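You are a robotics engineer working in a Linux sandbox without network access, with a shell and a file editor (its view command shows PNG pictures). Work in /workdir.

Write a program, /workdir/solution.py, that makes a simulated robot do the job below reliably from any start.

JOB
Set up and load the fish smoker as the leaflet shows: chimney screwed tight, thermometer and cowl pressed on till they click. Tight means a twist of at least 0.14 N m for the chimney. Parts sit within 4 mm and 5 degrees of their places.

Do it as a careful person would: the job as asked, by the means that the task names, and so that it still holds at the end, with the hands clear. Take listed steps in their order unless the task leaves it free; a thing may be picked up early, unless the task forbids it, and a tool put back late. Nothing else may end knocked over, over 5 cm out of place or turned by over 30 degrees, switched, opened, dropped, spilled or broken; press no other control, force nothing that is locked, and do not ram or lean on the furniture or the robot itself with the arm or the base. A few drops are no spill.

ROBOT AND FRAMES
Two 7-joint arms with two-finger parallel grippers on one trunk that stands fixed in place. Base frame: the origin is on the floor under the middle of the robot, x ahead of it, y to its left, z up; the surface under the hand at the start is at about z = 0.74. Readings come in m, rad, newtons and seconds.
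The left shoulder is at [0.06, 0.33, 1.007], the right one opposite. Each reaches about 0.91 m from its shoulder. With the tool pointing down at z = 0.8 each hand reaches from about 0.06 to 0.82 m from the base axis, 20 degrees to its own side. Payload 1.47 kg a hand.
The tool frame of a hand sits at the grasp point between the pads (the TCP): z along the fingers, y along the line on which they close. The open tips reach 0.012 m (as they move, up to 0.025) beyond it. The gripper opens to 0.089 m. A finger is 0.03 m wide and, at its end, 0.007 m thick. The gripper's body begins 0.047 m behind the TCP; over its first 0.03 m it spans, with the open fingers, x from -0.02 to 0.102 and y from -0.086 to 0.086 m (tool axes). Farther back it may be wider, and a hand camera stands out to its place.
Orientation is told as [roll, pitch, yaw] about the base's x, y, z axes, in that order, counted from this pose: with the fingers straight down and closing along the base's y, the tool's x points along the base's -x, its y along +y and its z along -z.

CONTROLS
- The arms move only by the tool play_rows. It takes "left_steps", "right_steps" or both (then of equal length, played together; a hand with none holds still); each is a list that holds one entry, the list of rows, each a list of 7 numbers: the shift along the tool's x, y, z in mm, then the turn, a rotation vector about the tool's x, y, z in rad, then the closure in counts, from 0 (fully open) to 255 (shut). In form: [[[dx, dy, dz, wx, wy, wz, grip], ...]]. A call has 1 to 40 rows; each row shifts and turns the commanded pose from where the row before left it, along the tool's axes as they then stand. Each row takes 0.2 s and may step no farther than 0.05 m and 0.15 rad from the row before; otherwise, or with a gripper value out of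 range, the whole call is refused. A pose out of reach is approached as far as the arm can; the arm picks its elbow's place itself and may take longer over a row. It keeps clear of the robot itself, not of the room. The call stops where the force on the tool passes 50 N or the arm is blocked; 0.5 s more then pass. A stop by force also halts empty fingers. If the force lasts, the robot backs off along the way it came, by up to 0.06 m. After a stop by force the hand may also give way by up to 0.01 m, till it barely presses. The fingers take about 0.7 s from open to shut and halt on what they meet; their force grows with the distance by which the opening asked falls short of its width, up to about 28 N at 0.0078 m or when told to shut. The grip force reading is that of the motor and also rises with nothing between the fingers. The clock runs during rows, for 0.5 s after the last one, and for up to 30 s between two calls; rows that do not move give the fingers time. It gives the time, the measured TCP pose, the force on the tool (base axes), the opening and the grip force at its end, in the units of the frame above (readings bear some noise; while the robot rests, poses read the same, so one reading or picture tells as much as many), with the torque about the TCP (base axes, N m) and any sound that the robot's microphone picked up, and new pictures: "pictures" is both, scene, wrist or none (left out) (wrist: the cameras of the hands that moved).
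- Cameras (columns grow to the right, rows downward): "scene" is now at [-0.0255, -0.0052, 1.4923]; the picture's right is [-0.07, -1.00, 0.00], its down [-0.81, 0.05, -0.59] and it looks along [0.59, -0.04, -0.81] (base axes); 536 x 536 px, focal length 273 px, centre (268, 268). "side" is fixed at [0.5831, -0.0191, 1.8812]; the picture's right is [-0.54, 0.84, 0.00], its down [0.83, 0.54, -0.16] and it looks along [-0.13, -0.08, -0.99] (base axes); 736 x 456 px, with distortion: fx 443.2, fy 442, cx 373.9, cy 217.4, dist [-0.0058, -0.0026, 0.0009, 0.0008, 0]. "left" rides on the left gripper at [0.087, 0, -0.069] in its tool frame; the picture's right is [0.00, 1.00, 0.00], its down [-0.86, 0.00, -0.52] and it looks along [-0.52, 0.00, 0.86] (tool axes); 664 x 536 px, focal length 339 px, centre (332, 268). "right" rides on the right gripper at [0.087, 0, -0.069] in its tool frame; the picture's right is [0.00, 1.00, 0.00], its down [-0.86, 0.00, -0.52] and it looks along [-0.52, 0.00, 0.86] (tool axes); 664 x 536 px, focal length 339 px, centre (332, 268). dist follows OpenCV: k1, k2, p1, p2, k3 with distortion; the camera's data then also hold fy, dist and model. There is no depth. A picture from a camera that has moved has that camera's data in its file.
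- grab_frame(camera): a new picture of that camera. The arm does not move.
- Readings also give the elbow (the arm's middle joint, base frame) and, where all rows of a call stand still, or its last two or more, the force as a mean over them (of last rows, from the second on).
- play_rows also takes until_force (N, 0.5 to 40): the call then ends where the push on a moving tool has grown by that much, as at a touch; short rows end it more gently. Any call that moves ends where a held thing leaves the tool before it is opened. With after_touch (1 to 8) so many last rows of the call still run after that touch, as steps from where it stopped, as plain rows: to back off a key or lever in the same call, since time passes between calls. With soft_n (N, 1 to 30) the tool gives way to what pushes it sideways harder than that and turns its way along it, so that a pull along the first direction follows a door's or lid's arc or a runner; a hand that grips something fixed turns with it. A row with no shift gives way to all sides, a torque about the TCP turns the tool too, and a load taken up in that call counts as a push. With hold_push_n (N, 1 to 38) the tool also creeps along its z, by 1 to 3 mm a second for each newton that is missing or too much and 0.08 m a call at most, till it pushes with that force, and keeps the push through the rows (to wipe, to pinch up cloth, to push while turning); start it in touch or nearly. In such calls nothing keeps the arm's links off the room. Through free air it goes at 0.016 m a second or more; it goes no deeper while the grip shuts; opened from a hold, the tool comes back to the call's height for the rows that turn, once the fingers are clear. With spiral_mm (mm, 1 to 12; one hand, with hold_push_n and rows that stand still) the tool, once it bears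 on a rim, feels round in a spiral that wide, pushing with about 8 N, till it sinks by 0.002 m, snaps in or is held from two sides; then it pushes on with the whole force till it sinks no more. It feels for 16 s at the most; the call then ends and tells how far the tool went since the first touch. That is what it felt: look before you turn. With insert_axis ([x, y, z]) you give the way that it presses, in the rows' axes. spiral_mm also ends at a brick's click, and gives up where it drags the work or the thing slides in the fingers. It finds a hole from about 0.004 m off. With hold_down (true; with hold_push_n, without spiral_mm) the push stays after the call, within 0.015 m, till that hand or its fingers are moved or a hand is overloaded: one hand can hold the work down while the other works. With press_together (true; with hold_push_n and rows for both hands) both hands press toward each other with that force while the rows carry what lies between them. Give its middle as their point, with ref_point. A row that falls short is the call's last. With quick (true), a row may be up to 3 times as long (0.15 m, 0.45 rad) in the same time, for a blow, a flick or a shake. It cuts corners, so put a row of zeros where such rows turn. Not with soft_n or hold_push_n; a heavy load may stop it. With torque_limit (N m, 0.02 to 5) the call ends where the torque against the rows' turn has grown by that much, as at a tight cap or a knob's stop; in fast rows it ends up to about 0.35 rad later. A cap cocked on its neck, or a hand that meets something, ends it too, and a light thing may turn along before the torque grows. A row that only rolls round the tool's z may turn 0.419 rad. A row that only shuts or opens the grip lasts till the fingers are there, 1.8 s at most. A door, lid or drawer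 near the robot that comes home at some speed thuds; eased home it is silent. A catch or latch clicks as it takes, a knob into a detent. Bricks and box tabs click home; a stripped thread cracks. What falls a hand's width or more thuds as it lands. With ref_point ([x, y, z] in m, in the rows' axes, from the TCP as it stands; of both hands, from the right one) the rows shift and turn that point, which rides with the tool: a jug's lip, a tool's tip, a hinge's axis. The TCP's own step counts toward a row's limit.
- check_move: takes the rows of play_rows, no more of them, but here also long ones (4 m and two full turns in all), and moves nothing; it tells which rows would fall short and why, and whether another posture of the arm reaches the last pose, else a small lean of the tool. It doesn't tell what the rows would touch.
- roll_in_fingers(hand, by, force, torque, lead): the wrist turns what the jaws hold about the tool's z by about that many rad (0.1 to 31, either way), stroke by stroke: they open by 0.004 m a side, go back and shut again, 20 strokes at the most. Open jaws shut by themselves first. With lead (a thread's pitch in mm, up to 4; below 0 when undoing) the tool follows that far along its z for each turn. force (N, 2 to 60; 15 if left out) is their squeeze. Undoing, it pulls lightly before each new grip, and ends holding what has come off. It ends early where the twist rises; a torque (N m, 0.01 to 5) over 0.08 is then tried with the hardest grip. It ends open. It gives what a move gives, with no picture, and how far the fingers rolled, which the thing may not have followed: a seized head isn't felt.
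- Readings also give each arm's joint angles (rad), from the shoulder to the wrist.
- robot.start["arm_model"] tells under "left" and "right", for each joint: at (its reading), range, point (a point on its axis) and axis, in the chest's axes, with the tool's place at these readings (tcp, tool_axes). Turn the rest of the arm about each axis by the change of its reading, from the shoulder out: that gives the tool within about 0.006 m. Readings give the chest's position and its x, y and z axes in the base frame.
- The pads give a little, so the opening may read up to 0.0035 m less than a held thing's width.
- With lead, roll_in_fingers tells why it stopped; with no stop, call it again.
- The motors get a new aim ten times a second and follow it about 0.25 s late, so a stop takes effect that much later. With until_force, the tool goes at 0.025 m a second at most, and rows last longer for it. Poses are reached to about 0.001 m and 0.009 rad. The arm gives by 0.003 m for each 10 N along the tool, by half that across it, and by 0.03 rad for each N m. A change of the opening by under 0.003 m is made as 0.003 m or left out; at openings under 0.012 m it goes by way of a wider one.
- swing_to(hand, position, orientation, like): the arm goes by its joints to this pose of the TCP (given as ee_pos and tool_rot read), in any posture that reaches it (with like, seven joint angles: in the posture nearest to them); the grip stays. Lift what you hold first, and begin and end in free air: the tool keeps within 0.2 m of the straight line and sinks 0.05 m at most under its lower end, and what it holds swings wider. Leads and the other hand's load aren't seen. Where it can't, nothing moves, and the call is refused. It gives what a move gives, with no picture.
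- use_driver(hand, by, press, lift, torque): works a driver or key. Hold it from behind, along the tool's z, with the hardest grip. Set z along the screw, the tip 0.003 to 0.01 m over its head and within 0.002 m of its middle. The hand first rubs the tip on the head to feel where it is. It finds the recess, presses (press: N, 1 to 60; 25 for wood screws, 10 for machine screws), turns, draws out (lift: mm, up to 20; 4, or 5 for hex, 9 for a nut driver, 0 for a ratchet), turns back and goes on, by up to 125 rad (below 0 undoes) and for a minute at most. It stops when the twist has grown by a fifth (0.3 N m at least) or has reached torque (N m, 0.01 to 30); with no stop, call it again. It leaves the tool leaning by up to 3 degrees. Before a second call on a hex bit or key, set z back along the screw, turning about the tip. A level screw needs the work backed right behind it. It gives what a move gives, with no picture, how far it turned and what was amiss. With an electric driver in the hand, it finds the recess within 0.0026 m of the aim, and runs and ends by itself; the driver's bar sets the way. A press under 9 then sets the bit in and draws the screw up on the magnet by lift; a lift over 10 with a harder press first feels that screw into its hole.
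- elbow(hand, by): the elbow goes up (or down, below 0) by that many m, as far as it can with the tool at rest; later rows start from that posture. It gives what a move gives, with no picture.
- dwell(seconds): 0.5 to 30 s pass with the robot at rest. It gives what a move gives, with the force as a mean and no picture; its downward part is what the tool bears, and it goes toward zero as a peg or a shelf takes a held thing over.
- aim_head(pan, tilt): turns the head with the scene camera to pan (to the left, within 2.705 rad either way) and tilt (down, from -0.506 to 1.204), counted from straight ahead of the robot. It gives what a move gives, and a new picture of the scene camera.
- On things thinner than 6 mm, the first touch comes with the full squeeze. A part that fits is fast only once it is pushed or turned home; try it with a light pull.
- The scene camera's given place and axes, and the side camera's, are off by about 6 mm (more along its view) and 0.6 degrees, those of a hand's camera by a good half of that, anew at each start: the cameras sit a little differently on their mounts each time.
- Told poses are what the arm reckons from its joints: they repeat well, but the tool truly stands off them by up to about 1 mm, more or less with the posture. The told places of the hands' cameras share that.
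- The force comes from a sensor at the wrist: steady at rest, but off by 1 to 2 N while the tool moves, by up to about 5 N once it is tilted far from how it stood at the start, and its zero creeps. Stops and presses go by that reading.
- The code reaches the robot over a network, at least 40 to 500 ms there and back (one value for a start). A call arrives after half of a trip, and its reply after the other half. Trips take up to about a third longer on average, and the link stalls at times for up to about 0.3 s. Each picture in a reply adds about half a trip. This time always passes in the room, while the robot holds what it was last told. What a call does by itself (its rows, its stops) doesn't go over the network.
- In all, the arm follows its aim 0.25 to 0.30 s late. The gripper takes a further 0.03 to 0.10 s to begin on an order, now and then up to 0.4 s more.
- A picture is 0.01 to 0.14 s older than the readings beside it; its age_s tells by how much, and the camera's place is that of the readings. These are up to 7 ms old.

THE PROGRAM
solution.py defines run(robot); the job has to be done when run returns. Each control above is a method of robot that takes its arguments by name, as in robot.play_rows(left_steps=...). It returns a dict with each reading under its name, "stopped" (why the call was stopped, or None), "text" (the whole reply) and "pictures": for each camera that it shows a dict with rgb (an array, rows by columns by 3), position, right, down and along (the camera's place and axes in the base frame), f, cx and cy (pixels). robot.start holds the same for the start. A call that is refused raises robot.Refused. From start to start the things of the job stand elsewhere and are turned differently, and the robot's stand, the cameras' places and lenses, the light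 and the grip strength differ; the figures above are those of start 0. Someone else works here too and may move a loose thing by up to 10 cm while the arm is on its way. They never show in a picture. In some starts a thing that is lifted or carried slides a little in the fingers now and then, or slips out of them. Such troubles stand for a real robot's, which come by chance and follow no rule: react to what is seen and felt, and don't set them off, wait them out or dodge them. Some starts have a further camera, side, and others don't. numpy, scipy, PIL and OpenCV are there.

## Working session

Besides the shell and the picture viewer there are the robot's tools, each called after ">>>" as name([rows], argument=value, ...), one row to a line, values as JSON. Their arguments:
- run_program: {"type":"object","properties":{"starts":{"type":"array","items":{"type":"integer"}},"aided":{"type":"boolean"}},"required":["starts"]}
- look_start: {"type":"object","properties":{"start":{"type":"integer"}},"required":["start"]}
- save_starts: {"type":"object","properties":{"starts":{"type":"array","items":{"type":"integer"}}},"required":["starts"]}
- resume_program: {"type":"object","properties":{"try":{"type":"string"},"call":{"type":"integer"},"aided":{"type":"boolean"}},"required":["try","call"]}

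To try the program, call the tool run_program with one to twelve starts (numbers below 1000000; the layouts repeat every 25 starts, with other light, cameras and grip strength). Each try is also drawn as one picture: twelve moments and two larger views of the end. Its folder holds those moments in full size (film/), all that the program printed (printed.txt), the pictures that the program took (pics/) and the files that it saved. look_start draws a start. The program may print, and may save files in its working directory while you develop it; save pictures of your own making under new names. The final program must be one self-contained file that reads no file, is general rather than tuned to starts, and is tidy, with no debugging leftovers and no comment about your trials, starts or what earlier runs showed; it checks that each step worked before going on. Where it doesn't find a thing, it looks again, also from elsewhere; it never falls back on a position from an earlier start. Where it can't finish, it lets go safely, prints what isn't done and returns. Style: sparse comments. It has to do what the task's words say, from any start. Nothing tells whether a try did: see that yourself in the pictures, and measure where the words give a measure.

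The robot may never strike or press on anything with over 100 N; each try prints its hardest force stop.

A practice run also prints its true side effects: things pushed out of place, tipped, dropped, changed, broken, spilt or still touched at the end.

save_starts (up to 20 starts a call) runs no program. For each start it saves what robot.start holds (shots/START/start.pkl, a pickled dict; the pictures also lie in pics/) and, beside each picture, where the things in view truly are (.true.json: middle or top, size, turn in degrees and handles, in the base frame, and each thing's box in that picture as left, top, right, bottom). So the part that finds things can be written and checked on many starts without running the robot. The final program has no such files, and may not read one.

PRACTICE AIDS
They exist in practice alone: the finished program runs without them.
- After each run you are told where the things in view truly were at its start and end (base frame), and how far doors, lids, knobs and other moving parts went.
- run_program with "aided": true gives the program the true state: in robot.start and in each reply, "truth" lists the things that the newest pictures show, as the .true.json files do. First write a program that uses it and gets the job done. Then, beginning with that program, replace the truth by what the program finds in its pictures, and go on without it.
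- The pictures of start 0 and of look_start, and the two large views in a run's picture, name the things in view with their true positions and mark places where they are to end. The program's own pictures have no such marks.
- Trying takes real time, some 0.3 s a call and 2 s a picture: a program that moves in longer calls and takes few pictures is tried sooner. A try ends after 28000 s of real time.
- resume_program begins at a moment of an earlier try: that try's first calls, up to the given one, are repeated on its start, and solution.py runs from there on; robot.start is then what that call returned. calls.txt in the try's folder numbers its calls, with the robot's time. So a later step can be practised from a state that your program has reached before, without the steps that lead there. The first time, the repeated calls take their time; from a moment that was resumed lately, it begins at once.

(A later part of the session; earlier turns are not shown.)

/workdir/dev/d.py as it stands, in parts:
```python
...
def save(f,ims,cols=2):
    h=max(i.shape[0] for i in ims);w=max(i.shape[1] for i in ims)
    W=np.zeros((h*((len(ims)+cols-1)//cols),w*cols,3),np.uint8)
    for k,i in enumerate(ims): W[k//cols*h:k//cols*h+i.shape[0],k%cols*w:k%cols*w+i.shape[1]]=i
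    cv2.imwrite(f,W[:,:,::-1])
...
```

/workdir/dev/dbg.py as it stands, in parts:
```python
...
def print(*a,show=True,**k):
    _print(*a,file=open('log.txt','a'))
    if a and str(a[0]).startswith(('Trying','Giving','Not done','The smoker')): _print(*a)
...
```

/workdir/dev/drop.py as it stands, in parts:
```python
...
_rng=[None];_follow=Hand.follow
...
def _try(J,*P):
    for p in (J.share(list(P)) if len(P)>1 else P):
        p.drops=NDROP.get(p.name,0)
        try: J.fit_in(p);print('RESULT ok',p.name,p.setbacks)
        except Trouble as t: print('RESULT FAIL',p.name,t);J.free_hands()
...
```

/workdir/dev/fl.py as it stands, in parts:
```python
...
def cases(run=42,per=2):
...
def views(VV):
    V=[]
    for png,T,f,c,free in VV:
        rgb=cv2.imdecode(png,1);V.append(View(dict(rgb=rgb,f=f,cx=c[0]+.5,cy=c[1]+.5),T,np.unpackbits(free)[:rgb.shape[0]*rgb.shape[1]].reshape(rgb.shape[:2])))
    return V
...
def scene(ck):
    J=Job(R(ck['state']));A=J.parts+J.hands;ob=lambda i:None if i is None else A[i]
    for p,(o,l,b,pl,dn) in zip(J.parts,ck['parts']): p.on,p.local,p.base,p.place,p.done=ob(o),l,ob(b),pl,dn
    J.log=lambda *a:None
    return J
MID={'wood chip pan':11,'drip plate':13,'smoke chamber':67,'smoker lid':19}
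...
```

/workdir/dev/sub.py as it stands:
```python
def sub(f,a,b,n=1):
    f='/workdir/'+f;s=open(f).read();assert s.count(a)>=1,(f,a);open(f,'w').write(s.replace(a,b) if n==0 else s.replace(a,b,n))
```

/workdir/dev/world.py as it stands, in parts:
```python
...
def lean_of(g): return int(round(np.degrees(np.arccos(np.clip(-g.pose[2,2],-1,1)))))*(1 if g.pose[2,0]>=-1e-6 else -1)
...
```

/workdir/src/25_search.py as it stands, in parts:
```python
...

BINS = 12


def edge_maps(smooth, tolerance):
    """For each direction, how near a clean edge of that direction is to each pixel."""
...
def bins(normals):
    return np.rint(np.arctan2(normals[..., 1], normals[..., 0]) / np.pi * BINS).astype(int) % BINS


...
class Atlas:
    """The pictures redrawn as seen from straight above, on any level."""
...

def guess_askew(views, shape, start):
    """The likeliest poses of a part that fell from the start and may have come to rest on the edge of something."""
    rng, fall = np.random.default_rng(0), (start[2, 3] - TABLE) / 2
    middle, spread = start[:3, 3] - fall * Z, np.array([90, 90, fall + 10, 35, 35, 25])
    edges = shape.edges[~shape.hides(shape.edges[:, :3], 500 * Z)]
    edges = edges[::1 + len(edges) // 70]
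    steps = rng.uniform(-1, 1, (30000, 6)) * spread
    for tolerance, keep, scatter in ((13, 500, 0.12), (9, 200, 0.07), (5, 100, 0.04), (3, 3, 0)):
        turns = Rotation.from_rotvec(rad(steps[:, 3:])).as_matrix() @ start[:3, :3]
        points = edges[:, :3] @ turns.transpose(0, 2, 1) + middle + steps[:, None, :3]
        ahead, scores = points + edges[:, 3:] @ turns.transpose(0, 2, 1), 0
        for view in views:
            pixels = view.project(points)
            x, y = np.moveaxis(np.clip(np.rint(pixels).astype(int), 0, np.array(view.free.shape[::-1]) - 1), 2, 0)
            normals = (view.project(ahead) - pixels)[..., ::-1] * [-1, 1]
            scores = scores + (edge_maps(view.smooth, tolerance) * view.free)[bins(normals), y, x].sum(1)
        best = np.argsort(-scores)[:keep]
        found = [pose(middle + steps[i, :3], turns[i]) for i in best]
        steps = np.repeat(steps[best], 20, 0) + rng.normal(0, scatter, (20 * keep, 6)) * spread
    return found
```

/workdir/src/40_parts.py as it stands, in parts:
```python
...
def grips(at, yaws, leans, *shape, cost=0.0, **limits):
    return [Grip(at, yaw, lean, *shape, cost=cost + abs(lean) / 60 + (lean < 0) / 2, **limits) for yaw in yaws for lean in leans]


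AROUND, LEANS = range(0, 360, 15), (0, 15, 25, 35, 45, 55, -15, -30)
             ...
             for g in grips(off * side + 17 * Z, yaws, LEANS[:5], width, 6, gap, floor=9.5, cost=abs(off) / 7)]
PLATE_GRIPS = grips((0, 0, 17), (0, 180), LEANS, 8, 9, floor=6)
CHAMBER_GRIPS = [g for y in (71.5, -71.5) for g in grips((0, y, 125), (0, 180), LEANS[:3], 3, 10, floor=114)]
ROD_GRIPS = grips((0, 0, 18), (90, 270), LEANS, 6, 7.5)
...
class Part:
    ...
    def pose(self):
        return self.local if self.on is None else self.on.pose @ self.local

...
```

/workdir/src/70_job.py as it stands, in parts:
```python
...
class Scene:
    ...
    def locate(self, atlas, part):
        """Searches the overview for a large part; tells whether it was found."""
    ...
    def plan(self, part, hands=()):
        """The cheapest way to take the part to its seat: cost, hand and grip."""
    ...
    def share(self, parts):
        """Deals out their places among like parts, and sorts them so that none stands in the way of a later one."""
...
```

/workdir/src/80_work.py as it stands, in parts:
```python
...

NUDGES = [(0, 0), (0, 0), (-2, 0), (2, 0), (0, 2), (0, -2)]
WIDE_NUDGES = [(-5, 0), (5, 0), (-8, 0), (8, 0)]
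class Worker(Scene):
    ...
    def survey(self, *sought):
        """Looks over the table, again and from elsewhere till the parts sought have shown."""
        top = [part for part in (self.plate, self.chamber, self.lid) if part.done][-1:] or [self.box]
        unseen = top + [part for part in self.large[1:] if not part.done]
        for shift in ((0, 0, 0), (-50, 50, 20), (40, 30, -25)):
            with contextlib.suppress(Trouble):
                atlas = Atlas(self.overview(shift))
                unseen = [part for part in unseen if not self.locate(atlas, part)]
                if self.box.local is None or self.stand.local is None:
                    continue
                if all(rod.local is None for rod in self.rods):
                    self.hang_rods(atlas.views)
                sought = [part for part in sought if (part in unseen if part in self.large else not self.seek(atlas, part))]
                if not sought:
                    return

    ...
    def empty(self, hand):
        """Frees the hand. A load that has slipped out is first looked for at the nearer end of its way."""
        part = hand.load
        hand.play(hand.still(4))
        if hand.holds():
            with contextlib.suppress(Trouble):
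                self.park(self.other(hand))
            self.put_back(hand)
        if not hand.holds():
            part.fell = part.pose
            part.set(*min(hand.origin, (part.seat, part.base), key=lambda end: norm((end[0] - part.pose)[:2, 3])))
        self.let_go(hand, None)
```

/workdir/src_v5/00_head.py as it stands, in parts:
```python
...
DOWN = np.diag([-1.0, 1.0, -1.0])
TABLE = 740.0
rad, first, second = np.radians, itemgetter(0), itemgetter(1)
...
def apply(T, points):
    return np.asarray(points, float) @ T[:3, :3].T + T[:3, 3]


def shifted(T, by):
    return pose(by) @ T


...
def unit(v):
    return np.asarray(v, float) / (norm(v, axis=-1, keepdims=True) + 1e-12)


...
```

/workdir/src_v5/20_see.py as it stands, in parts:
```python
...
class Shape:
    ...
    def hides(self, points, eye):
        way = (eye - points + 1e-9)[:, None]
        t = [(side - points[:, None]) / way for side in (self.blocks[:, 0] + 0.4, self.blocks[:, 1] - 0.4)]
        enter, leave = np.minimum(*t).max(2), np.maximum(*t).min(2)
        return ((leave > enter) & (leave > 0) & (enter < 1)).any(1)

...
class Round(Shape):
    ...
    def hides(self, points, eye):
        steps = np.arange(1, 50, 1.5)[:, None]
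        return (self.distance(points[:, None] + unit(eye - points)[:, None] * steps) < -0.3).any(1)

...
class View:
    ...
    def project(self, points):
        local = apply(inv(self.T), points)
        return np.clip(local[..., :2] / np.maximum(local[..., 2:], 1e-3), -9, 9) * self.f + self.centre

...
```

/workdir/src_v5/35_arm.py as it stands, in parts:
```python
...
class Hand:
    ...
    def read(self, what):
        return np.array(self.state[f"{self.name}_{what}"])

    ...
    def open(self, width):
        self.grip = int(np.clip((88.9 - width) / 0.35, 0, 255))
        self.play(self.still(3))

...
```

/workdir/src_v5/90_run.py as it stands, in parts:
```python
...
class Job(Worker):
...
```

```bash
cd /workdir; python - <<'E'
exec(open('/workdir/dev/sub.py').read())
s=open('src/25_search.py').read()
i=s.index('def guess_askew')
s=s[:i]+'''def guess_askew(views, shape, start):
    """The likeliest poses of a part that fell from the start and may have come to rest on the edge of something."""
    edges = shape.edges[~shape.hides(shape.edges[:, :3], 500 * Z)]
    edges = edges[::1 + len(edges) // 70]
    middle, spread = edges[:, :3].mean(0), np.array([90, 90, 1, 30, 30, 25])
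    steps = RANDOM.uniform(-1, 1, (30000, 6)) * spread
    for tolerance, keep, scatter in ((13, 500, 0.12), (9, 200, 0.07), (5, 100, 0.04), (3, 3, 0)):
        turns = Rotation.from_rotvec(rad(steps[:, 3:])).as_matrix() @ start[:3, :3]
        points, places = (edges[:, :3] - middle) @ turns.transpose(0, 2, 1), start[:3, 3] + steps[:, :3]
        places[:, 2] = TABLE + steps[:, 2] ** 2 * (start[2, 3] - TABLE) - points[..., 2].min(1)
        points += places[:, None]
        ahead, scores = points + edges[:, 3:] @ turns.transpose(0, 2, 1), 0
        for view in views:
            pixels = view.project(points)
            x, y = np.moveaxis(np.clip(np.rint(pixels).astype(int), 0, np.array(view.free.shape[::-1]) - 1), 2, 0)
            normals = (view.project(ahead) - pixels)[..., ::-1] * [-1, 1]
            scores = scores + (edge_maps(view.smooth, tolerance) * view.free)[bins(normals), y, x].sum(1)
        best = np.argsort(-scores)[:keep]
        found = [pose(places[i], turns[i]) @ pose(-middle) for i in best]
        steps = np.repeat(steps[best], 20, 0) + RANDOM.normal(0, scatter, (20 * keep, 6)) * spread
    return found
'''
open('src/25_search.py','w').write(s)
sub('src/25_search.py','BINS = 12\n','BINS, RANDOM = 12, np.random.default_rng(0)\n')
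sub('src/80_work.py','''            part.fell = part.pose
''','''            back = (hand.origin[0] - part.pose)[:3, 3] * [1, 1, 0]
            part.fell = shifted(part.pose, min(50, norm(back)) * unit(back))
''')
E
grep -n -A12 "DROP drip" runs/042_start216/log.txt | cut -c1-200; cd dev; cat > fl4.py <<'E'
from fl import *
f,n,fell,tr,VV,ck,ck0=[c for c in cases(per=1) if '216/fell_147' in c[0]][0]
V=views(VV);save('/tmp/m.jpg',[v.rgb for v in V[:3]]+[V[4].rgb],2)
E
python fl4.py
```

```text
39:DROP drip plate row 8 from [525.2 162.4 784.7] hand now [596.5 -63.2 904.7] set()
40-Trying again: dropped on purpose.
41-266/147 locate box (array([ 638.7, -191.6,  739.8]), -89) 0.58
42-266/147 locate rod (array([679.6,  90.9, 738. ]), -93) 0.63
43-266/147 locate board (array([ 477.8, -188.7,  738.2]), -90) 0.74
44-266/147 locate pan (array([468.1,  25.4, 744.4]), -93) 0.76
45-266/147 locate plate (array([565.1,  15.1, 746.6]), -101) 0.6
46-266/147 locate chamber (array([ 689. , -479.2,  744.4]), -84) 0.57
47-266/147 locate lid (array([ 517.7, -496.4,  743.1]), -84) 0.69
48-FOUND drip plate (array([565.1,  15.1, 746.6]), [-0.0, 0.12, 0.99])
49-   truth drip plate [0.563, 0.016, 0.762] yaw -101.0 tilt 4
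50-Trying again: no grip takes the drip plate to its place.
51-318/173 locate box (array([ 638.3, -191.3,  740.2]), -89) 0.59
```

View /tmp/m.jpg

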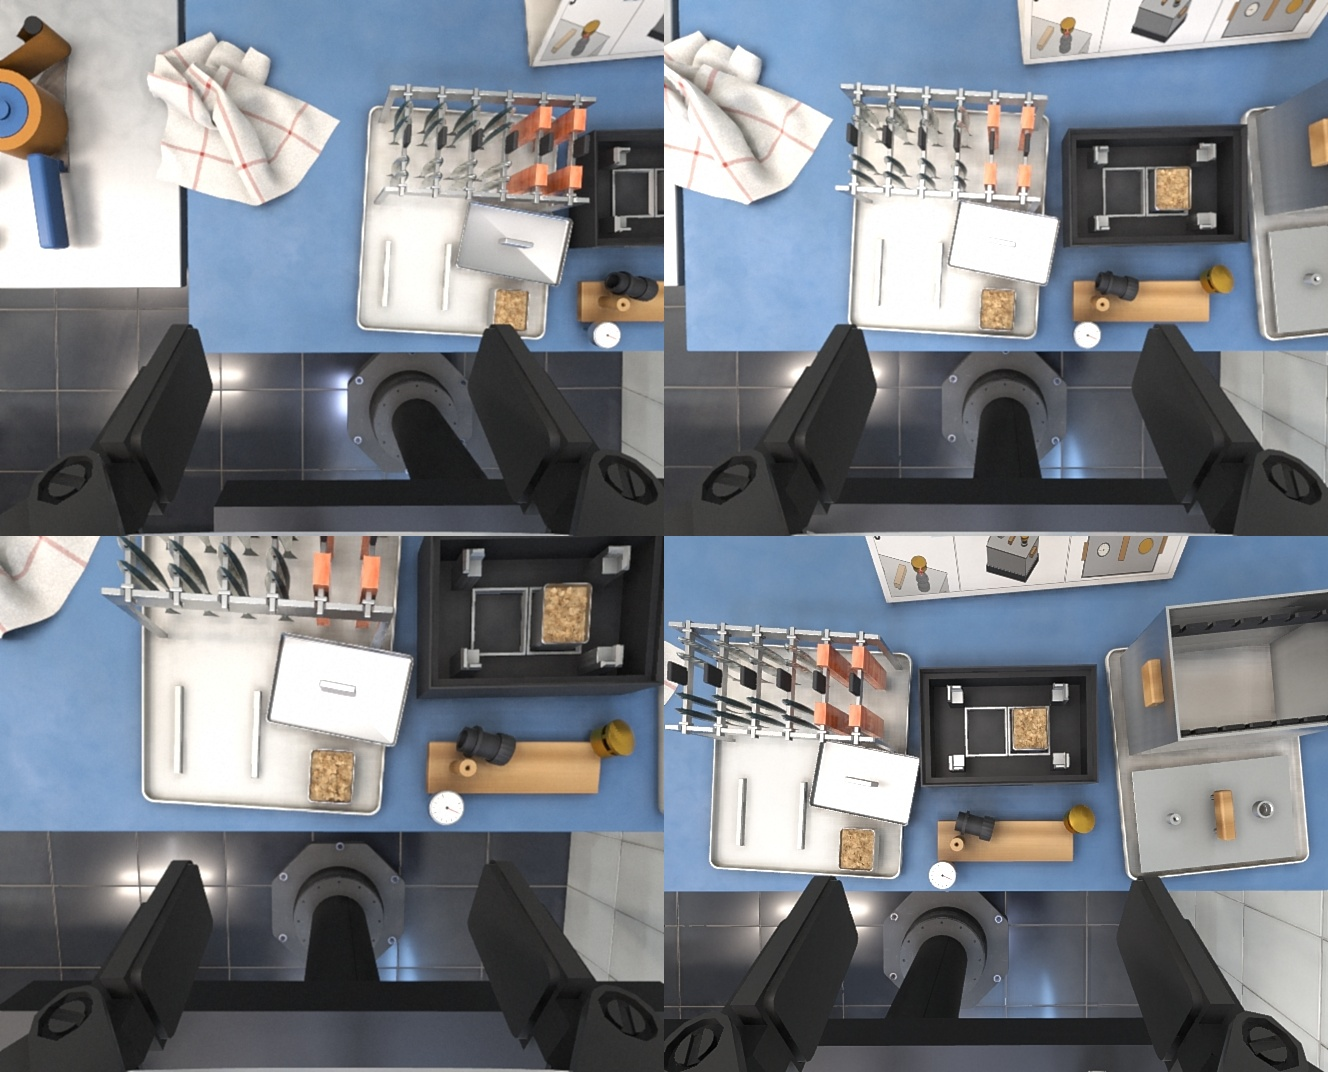

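```bash
cd /workdir; python - <<'E'
exec(open('/workdir/dev/sub.py').read())
sub('src/40_parts.py','''PLATE_GRIPS = grips((0, 0, 17), (0, 180), LEANS, 8, 9, floor=6)
''','''PLATE_GRIPS = [*grips((0, 0, 17), (0, 180), LEANS, 8, 9, floor=6), *grips((0, 0, 17), (90, 270), LEANS, 39.4, 9, floor=6, cost=6)]
''')
E
cd dev; cat > fl4.py <<'E'
from fl import *
for f,n,fell,tr,VV,ck,ck0 in cases(per=1):
    if n=='wood chip pan' or not any(k in f+n for k in ('plate','213/fell_342','216/fell_295','217/fell_218','215/fell_342')): continue
    J=scene(ck);V=views(VV);p=[p for p in J.parts if p.name==n][0];J0=scene(ck0);p0=[p for p in J0.parts if p.name==n][0]
    for h in J.hands:
        J.state[h.name+'_ee_pos']=h.rest[:3,3]/1000;J.state[h.name+'_tool_rot']=Rotation.from_matrix(h.rest[:3,:3]@DOWN).as_euler('xyz')
    back=(p0.pose-fell)[:3,3]*[1,1,0];p.fell=shifted(fell,min(50,norm(back))*unit(back))
    t=time.time();ok=J.locate(Atlas(V),p);c,h,g=J.plan(p)
    print(f,n,ok,round(time.time()-t),min(norm(apply(p.pose,MID[n]*Z)-c) for c in tr).round(),round(c,1),h and h.name,g and (g.width,lean_of(g)),flush=True)
E
python fl4.py
```

```text
042_start211/fell_153.pkl drip plate True 6 8.0 0.9 right (8, 0)
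042_start212/fell_151.pkl drip plate True 6 5.0 0.6 right (8, 0)
042_start213/fell_265.pkl drip plate True 5 1.0 0.6 left (8, 0)
042_start213/fell_342.pkl smoke chamber True 6 1.0 0.1 right (3, 0)
042_start214/fell_145.pkl drip plate True 6 5.0 0.8 right (8, 0)
042_start215/fell_149.pkl drip plate True 6 0.0 0.8 right (8, 15)
042_start215/fell_342.pkl smoker lid True 6 1.0 0.2 right (17.4, 0)
042_start216/fell_147.pkl drip plate True 5 3.0 6.9 right (39.4, 0)
042_start216/fell_295.pkl smoke chamber True 6 1.0 0.1 right (3, 0)
042_start217/fell_146.pkl drip plate True 5 1.0 0.8 right (8, 15)
042_start217/fell_218.pkl smoke chamber True 5 2.0 0.1 right (3, 0)
```

```bash
cd /workdir; python - <<'E'
exec(open('/workdir/dev/sub.py').read())
sub('src/80_work.py','''        for shift in ((0, 0, 0), (-50, 50, 20), (40, 30, -25)):
''','''        for shift in np.roll(OUTLOOKS, -(sought[0].setbacks // 2), axis=0):
''')
sub('src/80_work.py','''NUDGES = [(0, 0), (0, 0)''','''OUTLOOKS = [(0, 0, 0), (-50, 50, 20), (40, 30, -25)]
NUDGES = [(0, 0), (0, 0)''')
E
cat > dev/only.py <<'E'
ROWS=(4,9);NDROP={'smoke chamber':1,'sprat rod':1,'salmon rod':1}
_loc=Scene.locate
def _l(J,atlas,p):
    if p.fell is not None:
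        pickle.dump((p.name,p.fell,J.state.get('truth'),[(cv2.imencode('.png',v.rgb)[1],v.T,v.f,v.centre,np.packbits(v.free)) for v in atlas.views]),open(f'fell_{J.hands[0].robot.n}.pkl','wb'))
    return _loc(J,atlas,p)
Scene.locate=_l
def _large(J):
    _rng[0]=np.random.default_rng(int(J.hands[0].pose[0,3]*10))
    J.survey(*J.large);_try(J,J.chamber)
    if J.chamber.done: _try(J,*J.share(J.sprats)[:2]);_try(J,J.share(J.salmon)[0])
Job.assemble=_large
E
sed -i 's/for p in (J.share(list(P)) if len(P)>1 else P):/for p in P:/' dev/drop.py; ./mk.sh dev/dbg.py dev/drop.py dev/only.py
```

```text
(no output)
```

>>> run_program(starts=[213,216,217,218,219,220,221], aided=true)

```text
start 213: the program ran to its end; ended at 2892 s after 1347 calls; force stops 0; side effects: fs rod5 was dropped, not set down; fs rod0 was dropped, not set down; fs rod4 was dropped, not set down; picture: runs/043_start213/film.png
truly, at the start (base frame, m): fire box middle [0.623, -0.04, 0.767], turned -90.0 degrees; drip plate middle [0.466, 0.329, 0.766], turned 86.0 degrees; smoke chamber middle [0.7, -0.349, 0.811], turned -81.0 degrees; wood chip pan middle [0.483, 0.165, 0.755], turned -89.0 degrees; wood chip pan middle [0.565, 0.167, 0.755], turned -89.0 degrees; sprat rod middle [0.686, 0.352, 0.81], turned -89.0 degrees; salmon rod middle [0.69, 0.188, 0.814], turned -89.0 degrees; sprat rod middle [0.687, 0.311, 0.81], turned -89.0 degrees; sprat rod middle [0.688, 0.27, 0.81], turned -89.0 degrees; salmon rod middle [0.691, 0.147, 0.814], turned -89.0 degrees; sprat rod middle [0.689, 0.229, 0.81], turned -89.0 degrees; smoker lid middle [0.53, -0.378, 0.764], turned -81.0 degrees; thermometer middle [0.476, 0.087, 0.759], turned -94.0 degrees; chimney middle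 [0.482, -0.048, 0.769], turned 6.0 degrees; chimney cowl middle [0.471, -0.124, 0.766], turned 7.0 degrees; rod stand middle [0.603, 0.248, 0.792], turned -89.0 degrees
truly, at the end (base frame, m): fire box middle [0.623, -0.04, 0.767], turned -90.0 degrees; drip plate middle [0.477, 0.344, 0.766], turned 82.0 degrees; smoke chamber middle [0.623, -0.04, 0.852], turned -90.0 degrees; wood chip pan middle [0.483, 0.179, 0.755], turned -93.0 degrees; wood chip pan middle [0.565, 0.175, 0.755], turned -93.0 degrees; sprat rod middle [0.657, 0.22, 0.811], turned -91.0 degrees; salmon rod middle [0.691, 0.187, 0.814], turned -93.0 degrees; sprat rod middle [0.696, 0.31, 0.81], turned -93.0 degrees; sprat rod middle [0.694, 0.27, 0.81], turned -93.0 degrees; salmon rod middle [0.613, 0.039, 0.821], turned -91.0 degrees; sprat rod middle [0.623, -0.121, 0.86], turned -90.0 degrees; smoker lid middle [0.53, -0.377, 0.764], turned -81.0 degrees; thermometer middle [0.476, 0.087, 0.759], turned -94.0 degrees; chimney middle [0.482, -0.048, 0.769], turned 6.0 degrees; chimney cowl middle [0.471, -0.124, 0.766], turned 7.0 degrees
Trying again: dropped on purpose.
Trying again: dropped on purpose.
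Trying again: dropped on purpose.
Trying again: the rod is caught.
Trying again: the rod is caught.
Trying again: the rod is caught.
Trying again: the rod is caught.
Trying again: dropped on purpose.
Trying again: the salmon rod is nowhere to be seen.
Not done: wood chip pan, wood chip pan, drip plate, smoker lid, sprat rod, sprat rod, sprat rod, salmon rod, salmon rod, chimney, thermometer, chimney cowl

start 216: the program ran to its end; ended at 4427 s after 2011 calls; force stops 0; side effects: none; picture: runs/043_start216/film.png
truly, at the start (base frame, m): fire box middle [0.637, -0.193, 0.767], turned -89.0 degrees; drip plate middle [0.526, 0.163, 0.765], turned -90.0 degrees; smoke chamber middle [0.687, -0.479, 0.811], turned -84.0 degrees; wood chip pan middle [0.466, 0.023, 0.755], turned -93.0 degrees; wood chip pan middle [0.548, 0.018, 0.755], turned -93.0 degrees; sprat rod middle [0.684, 0.193, 0.81], turned -93.0 degrees; salmon rod middle [0.674, 0.029, 0.814], turned -93.0 degrees; sprat rod middle [0.681, 0.152, 0.81], turned -93.0 degrees; sprat rod middle [0.679, 0.111, 0.81], turned -93.0 degrees; salmon rod middle [0.671, -0.012, 0.814], turned -93.0 degrees; sprat rod middle [0.676, 0.07, 0.81], turned -93.0 degrees; smoker lid middle [0.516, -0.497, 0.764], turned -84.0 degrees; thermometer middle [0.433, -0.102, 0.762], turned 66.0 degrees; chimney middle [0.501, -0.146, 0.769], turned 165.0 degrees; chimney cowl middle [0.509, -0.297, 0.761], turned 82.0 degrees; fittings holder middle [0.476, -0.19, 0.763], turned -90.0 degrees
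truly, at the end (base frame, m): fire box middle [0.637, -0.193, 0.767], turned -89.0 degrees; drip plate middle [0.526, 0.163, 0.765], turned -90.0 degrees; smoke chamber middle [0.636, -0.194, 0.852], turned -89.0 degrees; wood chip pan middle [0.466, 0.023, 0.755], turned -94.0 degrees; wood chip pan middle [0.548, 0.018, 0.755], turned -94.0 degrees; sprat rod middle [0.634, -0.114, 0.86], turned -89.0 degrees; salmon rod middle [0.674, 0.029, 0.814], turned -94.0 degrees; sprat rod middle [0.982, 0.066, 0.796], turned -83.0 degrees; sprat rod middle [0.679, 0.111, 0.81], turned -94.0 degrees; salmon rod middle [0.647, -0.221, 0.763], turned -125.0 degrees; sprat rod middle [0.676, 0.07, 0.81], turned -94.0 degrees; smoker lid middle [0.516, -0.497, 0.764], turned -84.0 degrees; thermometer middle [0.433, -0.102, 0.762], turned 66.0 degrees; chimney middle [0.501, -0.146, 0.769], turned 165.0 degrees; chimney cowl middle [0.509, -0.297, 0.761], turned 82.0 degrees
Trying again: dropped on purpose.
Trying again: dropped on purpose.
Trying again: the sprat rod is nowhere to be seen.
Trying again: no grip takes the sprat rod to its place.
Trying again: dropped on purpose.
Trying again: dropped on purpose.
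Trying again: the salmon rod is nowhere to be seen.
Not done: wood chip pan, wood chip pan, drip plate, smoker lid, sprat rod, sprat rod, sprat rod, salmon rod, salmon rod, chimney, thermometer, chimney cowl

start 217: the program ran to its end; ended at 2801 s after 1312 calls; force stops 0; side effects: none; picture: runs/043_start217/film.png
truly, at the start (base frame, m): fire box middle [0.655, -0.154, 0.767], turned -91.0 degrees; drip plate middle [0.498, 0.218, 0.765], turned 133.0 degrees; smoke chamber middle [0.71, -0.456, 0.811], turned -91.0 degrees; wood chip pan middle [0.491, 0.068, 0.755], turned -89.0 degrees; wood chip pan middle [0.573, 0.07, 0.755], turned -89.0 degrees; sprat rod middle [0.693, 0.256, 0.81], turned -89.0 degrees; salmon rod middle [0.697, 0.092, 0.814], turned -89.0 degrees; sprat rod middle [0.694, 0.215, 0.81], turned -89.0 degrees; sprat rod middle [0.695, 0.174, 0.81], turned -89.0 degrees; salmon rod middle [0.698, 0.051, 0.814], turned -89.0 degrees; sprat rod middle [0.696, 0.133, 0.81], turned -89.0 degrees; smoker lid middle [0.538, -0.452, 0.764], turned -91.0 degrees; thermometer middle [0.413, -0.09, 0.762], turned 100.0 degrees; chimney middle [0.502, -0.134, 0.778], turned -92.0 degrees; chimney cowl middle [0.474, -0.21, 0.766], turned 75.0 degrees; fittings holder middle [0.502, -0.134, 0.763], turned -92.0 degrees
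truly, at the end (base frame, m): fire box middle [0.655, -0.154, 0.767], turned -91.0 degrees; drip plate middle [0.504, 0.213, 0.765], turned 134.0 degrees; smoke chamber middle [0.655, -0.155, 0.852], turned -91.0 degrees; wood chip pan middle [0.497, 0.064, 0.755], turned -88.0 degrees; wood chip pan middle [0.579, 0.066, 0.755], turned -88.0 degrees; sprat rod middle [0.698, 0.252, 0.81], turned -88.0 degrees; salmon rod middle [0.705, 0.088, 0.814], turned -88.0 degrees; sprat rod middle [0.7, 0.211, 0.81], turned -88.0 degrees; sprat rod middle [0.654, -0.203, 0.86], turned -91.0 degrees; salmon rod middle [0.695, -0.008, 0.789], turned -90.0 degrees; sprat rod middle [0.654, -0.234, 0.86], turned -91.0 degrees; smoker lid middle [0.538, -0.452, 0.764], turned -91.0 degrees; thermometer middle [0.413, -0.09, 0.762], turned 100.0 degrees; chimney middle [0.502, -0.134, 0.778], turned -92.0 degrees; chimney cowl middle [0.474, -0.21, 0.766], turned 75.0 degrees
Trying again: dropped on purpose.
Trying again: dropped on purpose.
Trying again: the sprat rod is nowhere to be seen.
Trying again: dropped on purpose.
Trying again: dropped on purpose.
Trying again: the fingers did not get round the salmon rod.
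Trying again: the fingers did not get round the salmon rod.
Trying again: the fingers did not get round the salmon rod.
Trying again: the fingers did not get round the salmon rod.
Not done: wood chip pan, wood chip pan, drip plate, smoker lid, sprat rod, sprat rod, sprat rod, salmon rod, chimney, thermometer, chimney cowl

start 218: the program ran to its end; ended at 5037 s after 2231 calls; force stops 0; side effects: none; picture: runs/043_start218/film.png
truly, at the start (base frame, m): fire box middle [0.689, -0.184, 0.767], turned -93.0 degrees; drip plate middle [0.526, 0.152, 0.765], turned 2.0 degrees; smoke chamber middle [0.731, -0.515, 0.811], turned -91.0 degrees; wood chip pan middle [0.517, 0.032, 0.755], turned -88.0 degrees; wood chip pan middle [0.599, 0.034, 0.755], turned -88.0 degrees; sprat rod middle [0.719, 0.219, 0.81], turned -88.0 degrees; salmon rod middle [0.723, 0.056, 0.814], turned -88.0 degrees; sprat rod middle [0.72, 0.178, 0.81], turned -88.0 degrees; sprat rod middle [0.721, 0.137, 0.81], turned -88.0 degrees; salmon rod middle [0.724, 0.015, 0.814], turned -88.0 degrees; sprat rod middle [0.722, 0.097, 0.81], turned -88.0 degrees; smoker lid middle [0.559, -0.512, 0.764], turned -91.0 degrees; thermometer middle [0.504, -0.045, 0.769], turned 173.0 degrees; chimney middle [0.464, -0.164, 0.757], turned -40.0 degrees; chimney cowl middle [0.531, -0.302, 0.762], turned -22.0 degrees; shrimp jar middle [0.623, 0.828, 0.762], turned -80.0 degrees
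truly, at the end (base frame, m): fire box middle [0.689, -0.184, 0.767], turned -93.0 degrees; drip plate middle [0.526, 0.153, 0.765], turned 2.0 degrees; smoke chamber middle [0.69, -0.185, 0.852], turned -93.0 degrees; wood chip pan middle [0.518, 0.033, 0.755], turned -88.0 degrees; wood chip pan middle [0.6, 0.035, 0.755], turned -88.0 degrees; sprat rod middle [0.719, 0.221, 0.81], turned -88.0 degrees; salmon rod middle [0.724, 0.057, 0.814], turned -88.0 degrees; sprat rod middle [0.715, 0.159, 0.843], turned -88.0 degrees; sprat rod middle [0.722, 0.134, 0.811], turned -88.0 degrees; salmon rod middle [0.722, 0.005, 0.783], turned -87.0 degrees; sprat rod middle [0.726, -0.031, 0.787], turned 98.0 degrees; smoker lid middle [0.555, -0.512, 0.764], turned -91.0 degrees; thermometer middle [0.505, -0.044, 0.768], turned 172.0 degrees; chimney middle [0.464, -0.164, 0.757], turned -40.0 degrees; chimney cowl middle [0.531, -0.302, 0.762], turned -22.0 degrees
Trying again: dropped on purpose.
Trying again: dropped on purpose.
Trying again: the sprat rod is nowhere to be seen.
Trying again: dropped on purpose.
Trying again: no grip takes the sprat rod to its place.
Trying again: the sprat rod is nowhere to be seen.
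Trying again: dropped on purpose.
Trying again: the salmon rod is nowhere to be seen.
Not done: wood chip pan, wood chip pan, drip plate, smoker lid, sprat rod, sprat rod, sprat rod, sprat rod, salmon rod, salmon rod, chimney, thermometer, chimney cowl

start 219: the program ran to its end; ended at 4348 s after 1789 calls; force stops 0; side effects: none; picture: runs/043_start219/film.png
truly, at the start (base frame, m): fire box middle [0.662, -0.138, 0.767], turned 24.0 degrees; drip plate middle [0.534, 0.241, 0.765], turned 96.0 degrees; smoke chamber middle [0.711, -0.464, 0.811], turned -91.0 degrees; wood chip pan middle [0.48, 0.074, 0.755], turned -89.0 degrees; wood chip pan middle [0.562, 0.075, 0.755], turned -89.0 degrees; sprat rod middle [0.685, 0.259, 0.81], turned -89.0 degrees; salmon rod middle [0.687, 0.095, 0.814], turned -89.0 degrees; sprat rod middle [0.685, 0.218, 0.81], turned -89.0 degrees; sprat rod middle [0.686, 0.177, 0.81], turned -89.0 degrees; salmon rod middle [0.687, 0.054, 0.814], turned -89.0 degrees; sprat rod middle [0.686, 0.136, 0.81], turned -89.0 degrees; smoker lid middle [0.539, -0.461, 0.764], turned -91.0 degrees; thermometer middle [0.466, -0.1, 0.778], turned -91.0 degrees; chimney middle [0.438, -0.162, 0.769], turned 1.0 degrees; chimney cowl middle [0.447, -0.247, 0.766], turned -122.0 degrees; rod stand middle [0.601, 0.156, 0.792], turned -89.0 degrees
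truly, at the end (base frame, m): fire box middle [0.662, -0.138, 0.767], turned 24.0 degrees; drip plate middle [0.519, 0.235, 0.765], turned 105.0 degrees; smoke chamber middle [0.662, -0.138, 0.852], turned -156.0 degrees; wood chip pan middle [0.489, 0.062, 0.755], turned -81.0 degrees; wood chip pan middle [0.571, 0.075, 0.755], turned -81.0 degrees; sprat rod middle [0.665, 0.275, 0.81], turned -81.0 degrees; salmon rod middle [0.693, 0.118, 0.815], turned -81.0 degrees; sprat rod middle [0.431, 0.192, 0.763], turned -171.0 degrees; sprat rod middle [0.678, 0.194, 0.81], turned -81.0 degrees; salmon rod middle [0.682, 0.058, 0.782], turned -132.0 degrees; sprat rod middle [0.717, 0.049, 0.761], turned 94.0 degrees; smoker lid middle [0.539, -0.461, 0.764], turned -91.0 degrees; thermometer middle [0.466, -0.1, 0.778], turned -91.0 degrees; chimney middle [0.438, -0.162, 0.769], turned 1.0 degrees; chimney cowl middle [0.447, -0.247, 0.766], turned -122.0 degrees
Trying again: dropped on purpose.
Trying again: dropped on purpose.
Trying again: no grip takes the sprat rod to its place.
Trying again: no grip takes the sprat rod to its place.
Trying again: no grip takes the sprat rod to its place.
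Trying again: no grip takes the sprat rod to its place.
Trying again: the left hand was held up: stopped in row 3 (left hand): the held thing left the tool; the commanded pose is now the measured one.
Trying again: dropped on purpose.
Trying again: the sprat rod is nowhere to be seen.
Trying again: the salmon rod is not where it was.
Trying again: the rod is caught.
Trying again: the rod is caught.
Trying again: the rod is caught.
Trying again: no grip takes the salmon rod to its place.
Not done: wood chip pan, wood chip pan, drip plate, smoker lid, sprat rod, sprat rod, sprat rod, sprat rod, salmon rod, salmon rod, chimney, thermometer, chimney cowl

start 220: the program ran to its end; ended at 723 s after 409 calls; force stops 0; side effects: fs rod4 was dropped, not set down; fs rod5 was dropped, not set down; fs rod3 was dropped, not set down; picture: runs/043_start220/film.png
truly, at the start (base frame, m): fire box middle [0.622, -0.096, 0.767], turned 84.0 degrees; drip plate middle [0.513, 0.295, 0.765], turned -65.0 degrees; smoke chamber middle [0.683, -0.426, 0.811], turned -92.0 degrees; wood chip pan middle [0.48, 0.118, 0.755], turned -90.0 degrees; wood chip pan middle [0.562, 0.118, 0.755], turned -90.0 degrees; sprat rod middle [0.687, 0.3, 0.81], turned -90.0 degrees; salmon rod middle [0.687, 0.136, 0.814], turned -90.0 degrees; sprat rod middle [0.687, 0.259, 0.81], turned -90.0 degrees; sprat rod middle [0.687, 0.218, 0.81], turned -90.0 degrees; salmon rod middle [0.687, 0.095, 0.814], turned -90.0 degrees; sprat rod middle [0.687, 0.177, 0.81], turned -90.0 degrees; smoker lid middle [0.511, -0.419, 0.764], turned -92.0 degrees; thermometer middle [0.481, -0.029, 0.778], turned -91.0 degrees; chimney middle [0.443, -0.101, 0.763], turned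 -82.0 degrees; chimney cowl middle [0.48, -0.165, 0.766], turned -91.0 degrees; fittings holder middle [0.48, -0.097, 0.763], turned -91.0 degrees
truly, at the end (base frame, m): fire box middle [0.622, -0.096, 0.767], turned 84.0 degrees; drip plate middle [0.513, 0.295, 0.765], turned -65.0 degrees; smoke chamber middle [0.622, -0.096, 0.852], turned -96.0 degrees; wood chip pan middle [0.48, 0.119, 0.755], turned -90.0 degrees; wood chip pan middle [0.562, 0.118, 0.755], turned -90.0 degrees; sprat rod middle [0.687, 0.3, 0.81], turned -90.0 degrees; salmon rod middle [0.687, 0.136, 0.814], turned -90.0 degrees; sprat rod middle [0.687, 0.259, 0.81], turned -90.0 degrees; sprat rod middle [0.621, -0.113, 0.86], turned -96.0 degrees; salmon rod middle [0.618, -0.144, 0.864], turned -96.0 degrees; sprat rod middle [0.614, -0.176, 0.86], turned -96.0 degrees; smoker lid middle [0.511, -0.419, 0.764], turned -92.0 degrees; thermometer middle [0.481, -0.029, 0.778], turned -91.0 degrees; chimney middle [0.443, -0.101, 0.763], turned -82.0 degrees; chimney cowl middle [0.48, -0.165, 0.766], turned -91.0 degrees; smoker tray middle [0.596, -0.423, 0.746], turned -92.0 degrees
Trying again: dropped on purpose.
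Trying again: the right hand was held up: stopped in row 8 (right hand): the held thing left the tool; the commanded pose is now the measured one.
Trying again: dropped on purpose.
Trying again: dropped on purpose.
Trying again: dropped on purpose.
Not done: wood chip pan, wood chip pan, drip plate, smoker lid, sprat rod, sprat rod, salmon rod, chimney, thermometer, chimney cowl

start 221: the program ran to its end; ended at 2528 s after 1106 calls; force stops 0; side effects: fs rod1 was dropped, not set down; fs rod2 was dropped, not set down; fs rod3 was dropped, not set down; picture: runs/043_start221/film.png
truly, at the start (base frame, m): fire box middle [0.564, -0.157, 0.767], turned 179.0 degrees; drip plate middle [0.43, 0.28, 0.766], turned 37.0 degrees; smoke chamber middle [0.604, -0.435, 0.811], turned -90.0 degrees; wood chip pan middle [0.395, 0.068, 0.755], turned -93.0 degrees; wood chip pan middle [0.47, 0.058, 0.755], turned -172.0 degrees; sprat rod middle [0.611, 0.241, 0.81], turned -93.0 degrees; salmon rod middle [0.603, 0.077, 0.814], turned -93.0 degrees; sprat rod middle [0.609, 0.2, 0.81], turned -93.0 degrees; sprat rod middle [0.607, 0.159, 0.81], turned -93.0 degrees; salmon rod middle [0.601, 0.036, 0.814], turned -93.0 degrees; sprat rod middle [0.605, 0.118, 0.81], turned -93.0 degrees; smoker lid middle [0.432, -0.435, 0.764], turned -90.0 degrees; thermometer middle [0.44, -0.014, 0.752], turned -47.0 degrees; chimney middle [0.379, -0.123, 0.769], turned 86.0 degrees; chimney cowl middle [0.356, -0.19, 0.766], turned -95.0 degrees; fittings holder middle [0.362, -0.123, 0.763], turned -95.0 degrees
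truly, at the end (base frame, m): fire box middle [0.564, -0.157, 0.767], turned 179.0 degrees; drip plate middle [0.43, 0.28, 0.766], turned 37.0 degrees; smoke chamber middle [0.565, -0.158, 0.852], turned -1.0 degrees; wood chip pan middle [0.395, 0.068, 0.755], turned -93.0 degrees; wood chip pan middle [0.47, 0.058, 0.755], turned -172.0 degrees; sprat rod middle [0.611, 0.241, 0.81], turned -93.0 degrees; salmon rod middle [0.613, -0.16, 0.864], turned -1.0 degrees; sprat rod middle [0.549, -0.157, 0.86], turned -1.0 degrees; sprat rod middle [0.176, 0.1, 0.055], turned -156.0 degrees; salmon rod middle [0.601, 0.036, 0.814], turned -93.0 degrees; sprat rod middle [0.605, 0.118, 0.81], turned -93.0 degrees; smoker lid middle [0.43, -0.436, 0.764], turned -89.0 degrees; thermometer middle [0.44, -0.014, 0.752], turned -47.0 degrees; chimney middle [0.379, -0.123, 0.769], turned 86.0 degrees; chimney cowl middle [0.356, -0.19, 0.766], turned -95.0 degrees; smoker tray middle [0.517, -0.435, 0.746], turned -90.0 degrees
Trying again: dropped on purpose.
Trying again: dropped on purpose.
Trying again: dropped on purpose.
Trying again: the sprat rod is nowhere to be seen.
Trying again: dropped on purpose.
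Not done: wood chip pan, wood chip pan, drip plate, smoker lid, sprat rod, sprat rod, sprat rod, salmon rod, chimney, thermometer, chimney cowl
```

```bash
cd /workdir; for d in runs/0[2-4]*; do [ -f $d/log.txt ] || continue; awk -v d=$d '/ grip /{g=$3} /left the tool|left the fingers/{print d, g, $0; n=1; next} n&&/Trying|Giving|Not done|The smoker/{print "      ", $0}' $d/log.txt | sed 's/Trying again: //; s/; the commanded.*//' | cut -c1-150; done | grep -v "^runs/04[23]" | head -120
```

```text
runs/024_start53 plate the right hand was held up: stopped in row 5 (right hand): the held thing left the tool
runs/024_start58 sprat the left hand was held up: stopped in row 6 (left hand): the held thing left the tool
       the sprat rod is not where it was.
       the sprat rod is not where it was.
       the sprat rod is not where it was.
       the sprat rod is not where it was.
       Giving up: the sprat rod does not get into its place.
       Not done: sprat rod, sprat rod, sprat rod, sprat rod, salmon rod, salmon rod, smoker lid, chimney, thermometer, chimney cowl
runs/024_start66 plate the right hand was held up: stopped in row 8 (right hand): the held thing left the tool
runs/024_start68 lid the right hand was held up: stopped in row 4 (right hand): the held thing left the tool
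runs/028_start82 chimney the right hand was held up: stopped in row 5 (right hand): the held thing left the tool
       no grip takes the chimney to its place.
       no grip takes the chimney to its place.
       no grip takes the chimney to its place.
       no grip takes the chimney to its place.
       Giving up: no grip takes the chimney to its place.
       Not done: chimney, thermometer, chimney cowl
runs/028_start84 pan the left hand was held up: stopped in row 5 (left hand): the held thing left the tool
runs/028_start84 lid the right hand was held up: stopped in row 4 (right hand): the held thing left the tool
       The smoker is set up and loaded.
runs/029_start104 cowl the right hand was held up: stopped in row 5 (right hand): the held thing left the tool
       The smoker is set up and loaded.
runs/029_start113 sprat the left hand was held up: stopped in row 11 (left hand): the held thing left the tool
       the sprat rod is nowhere to be seen.
       the sprat rod is nowhere to be seen.
       the sprat rod is nowhere to be seen.
       the sprat rod is nowhere to be seen.
       Giving up: the sprat rod is nowhere to be seen.
       Not done: smoker lid, sprat rod, salmon rod, salmon rod, chimney, thermometer, chimney cowl
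runs/030_start210 sprat the left hand was held up: stopped in row 4 (left hand): the held thing left the tool
       no grip takes the sprat rod to its place.
       no grip takes the sprat rod to its place.
       no grip takes the salmon rod to its place.
       no grip takes the salmon rod to its place.
       no grip takes the salmon rod to its place.
       no grip takes the salmon rod to its place.
       Not done: wood chip pan, wood chip pan, drip plate, smoker lid, sprat rod, sprat rod, sprat rod, salmon rod, salmon rod, chimney, thermometer, 
runs/034_start110 plate the right hand was held up: stopped in row 8 (right hand): the held thing left the tool
       The smoker is set up and loaded.
runs/034_start114 sprat the left hand was held up: stopped in row 9 (left hand): the held thing left the tool
       The smoker is set up and loaded.
runs/034_start115 sprat the right hand was held up: stopped in row 7 (right hand): the held thing left the tool
runs/034_start115 sprat the right hand was held up: stopped in row 5 (right hand): the held thing left the tool
       The smoker is set up and loaded.
runs/035_start122 chamber the right hand was held up: stopped in row 5 (right hand): the held thing left the tool
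       The smoker is set up and loaded.
runs/036_start101 pan the right hand was held up: stopped in row 5 (right hand): the held thing left the tool
       the smoke chamber sits 6.3 mm aside, 11.4 mm high and 4.7 degrees off.
       the right hand has no clear way.
       the right hand has no clear way.
       The smoker is set up and loaded.
runs/036_start108 pan the right hand was held up: stopped in row 9 (right hand): the held thing left the tool
runs/036_start108 lid the right hand was held up: stopped in row 5 (right hand): the held thing left the tool
       The smoker is set up and loaded.
runs/036_start143 sprat the left hand was held up: stopped in row 11 (left hand): the held thing left the tool
       no grip takes the sprat rod to its place.
       no grip takes the sprat rod to its place.
       no grip takes the sprat rod to its place.
       no grip takes the sprat rod to its place.
       Giving up: no grip takes the sprat rod to its place.
       Not done: smoker lid, sprat rod, salmon rod, salmon rod, chimney, thermometer, chimney cowl
runs/036_start149 cowl the right hand was held up: stopped in row 12 (right hand): the held thing left the tool
       The smoker is set up and loaded.
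runs/037_start131 sprat the left hand was held up: stopped in row 5 (left hand): the held thing left the tool
runs/037_start131 chimney the left hand was held up: stopped in row 6 (left hand): the held thing left the tool
       the chimney is nowhere to be seen.
       no grip takes the chimney to its place.
       the chimney is nowhere to be seen.
       the chimney is nowhere to be seen.
       Giving up: the chimney is nowhere to be seen.
       Not done: chimney, thermometer, chimney cowl
runs/041_start142 pan the right hand was held up: stopped in row 6 (right hand): the held thing left the tool
       the wood chip pan does not go down into its place.
runs/041_start142 sprat the left hand was held up: stopped in row 5 (left hand): the held thing left the tool
       The smoker is set up and loaded.
runs/041_start174 chamber the right hand was held up: stopped in row 9 (right hand): the held thing left the tool
       the smoke chamber is not where it was.
       the smoke chamber is not where it was.
       the smoke chamber is not where it was.
       Giving up: the smoke chamber is not where it was.
       Not done: smoke chamber, smoker lid, sprat rod, sprat rod, sprat rod, sprat rod, salmon rod, salmon rod, chimney, thermometer, chimney cowl
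       dropped on purpose.
       the smoker lid has moved.
       the smoker lid is not where it was.
       the smoker lid is not where it was.
       the smoker lid is not where it was.
       Not done: wood chip pan, smoker lid, sprat rod, sprat rod, sprat rod, sprat rod, salmon rod, salmon rod, chimney, thermometer, chimney cowl
       dropped on purpose.
       the sprat rod is nowhere to be seen.
       the salmon rod is not where it was.
       the rod is caught.
       the rod is caught.
       the rod is caught.
       no grip takes the salmon rod to its place.
       Not done: wood chip pan, wood chip pan, drip plate, smoker lid, sprat rod, sprat rod, sprat rod, sprat rod, salmon rod, salmon rod, chimney, th
       dropped on purpose.
       dropped on purpose.
       dropped on purpose.
       Not done: wood chip pan, wood chip pan, drip plate, smoker lid, sprat rod, sprat rod, salmon rod, chimney, thermometer, chimney cowl
```

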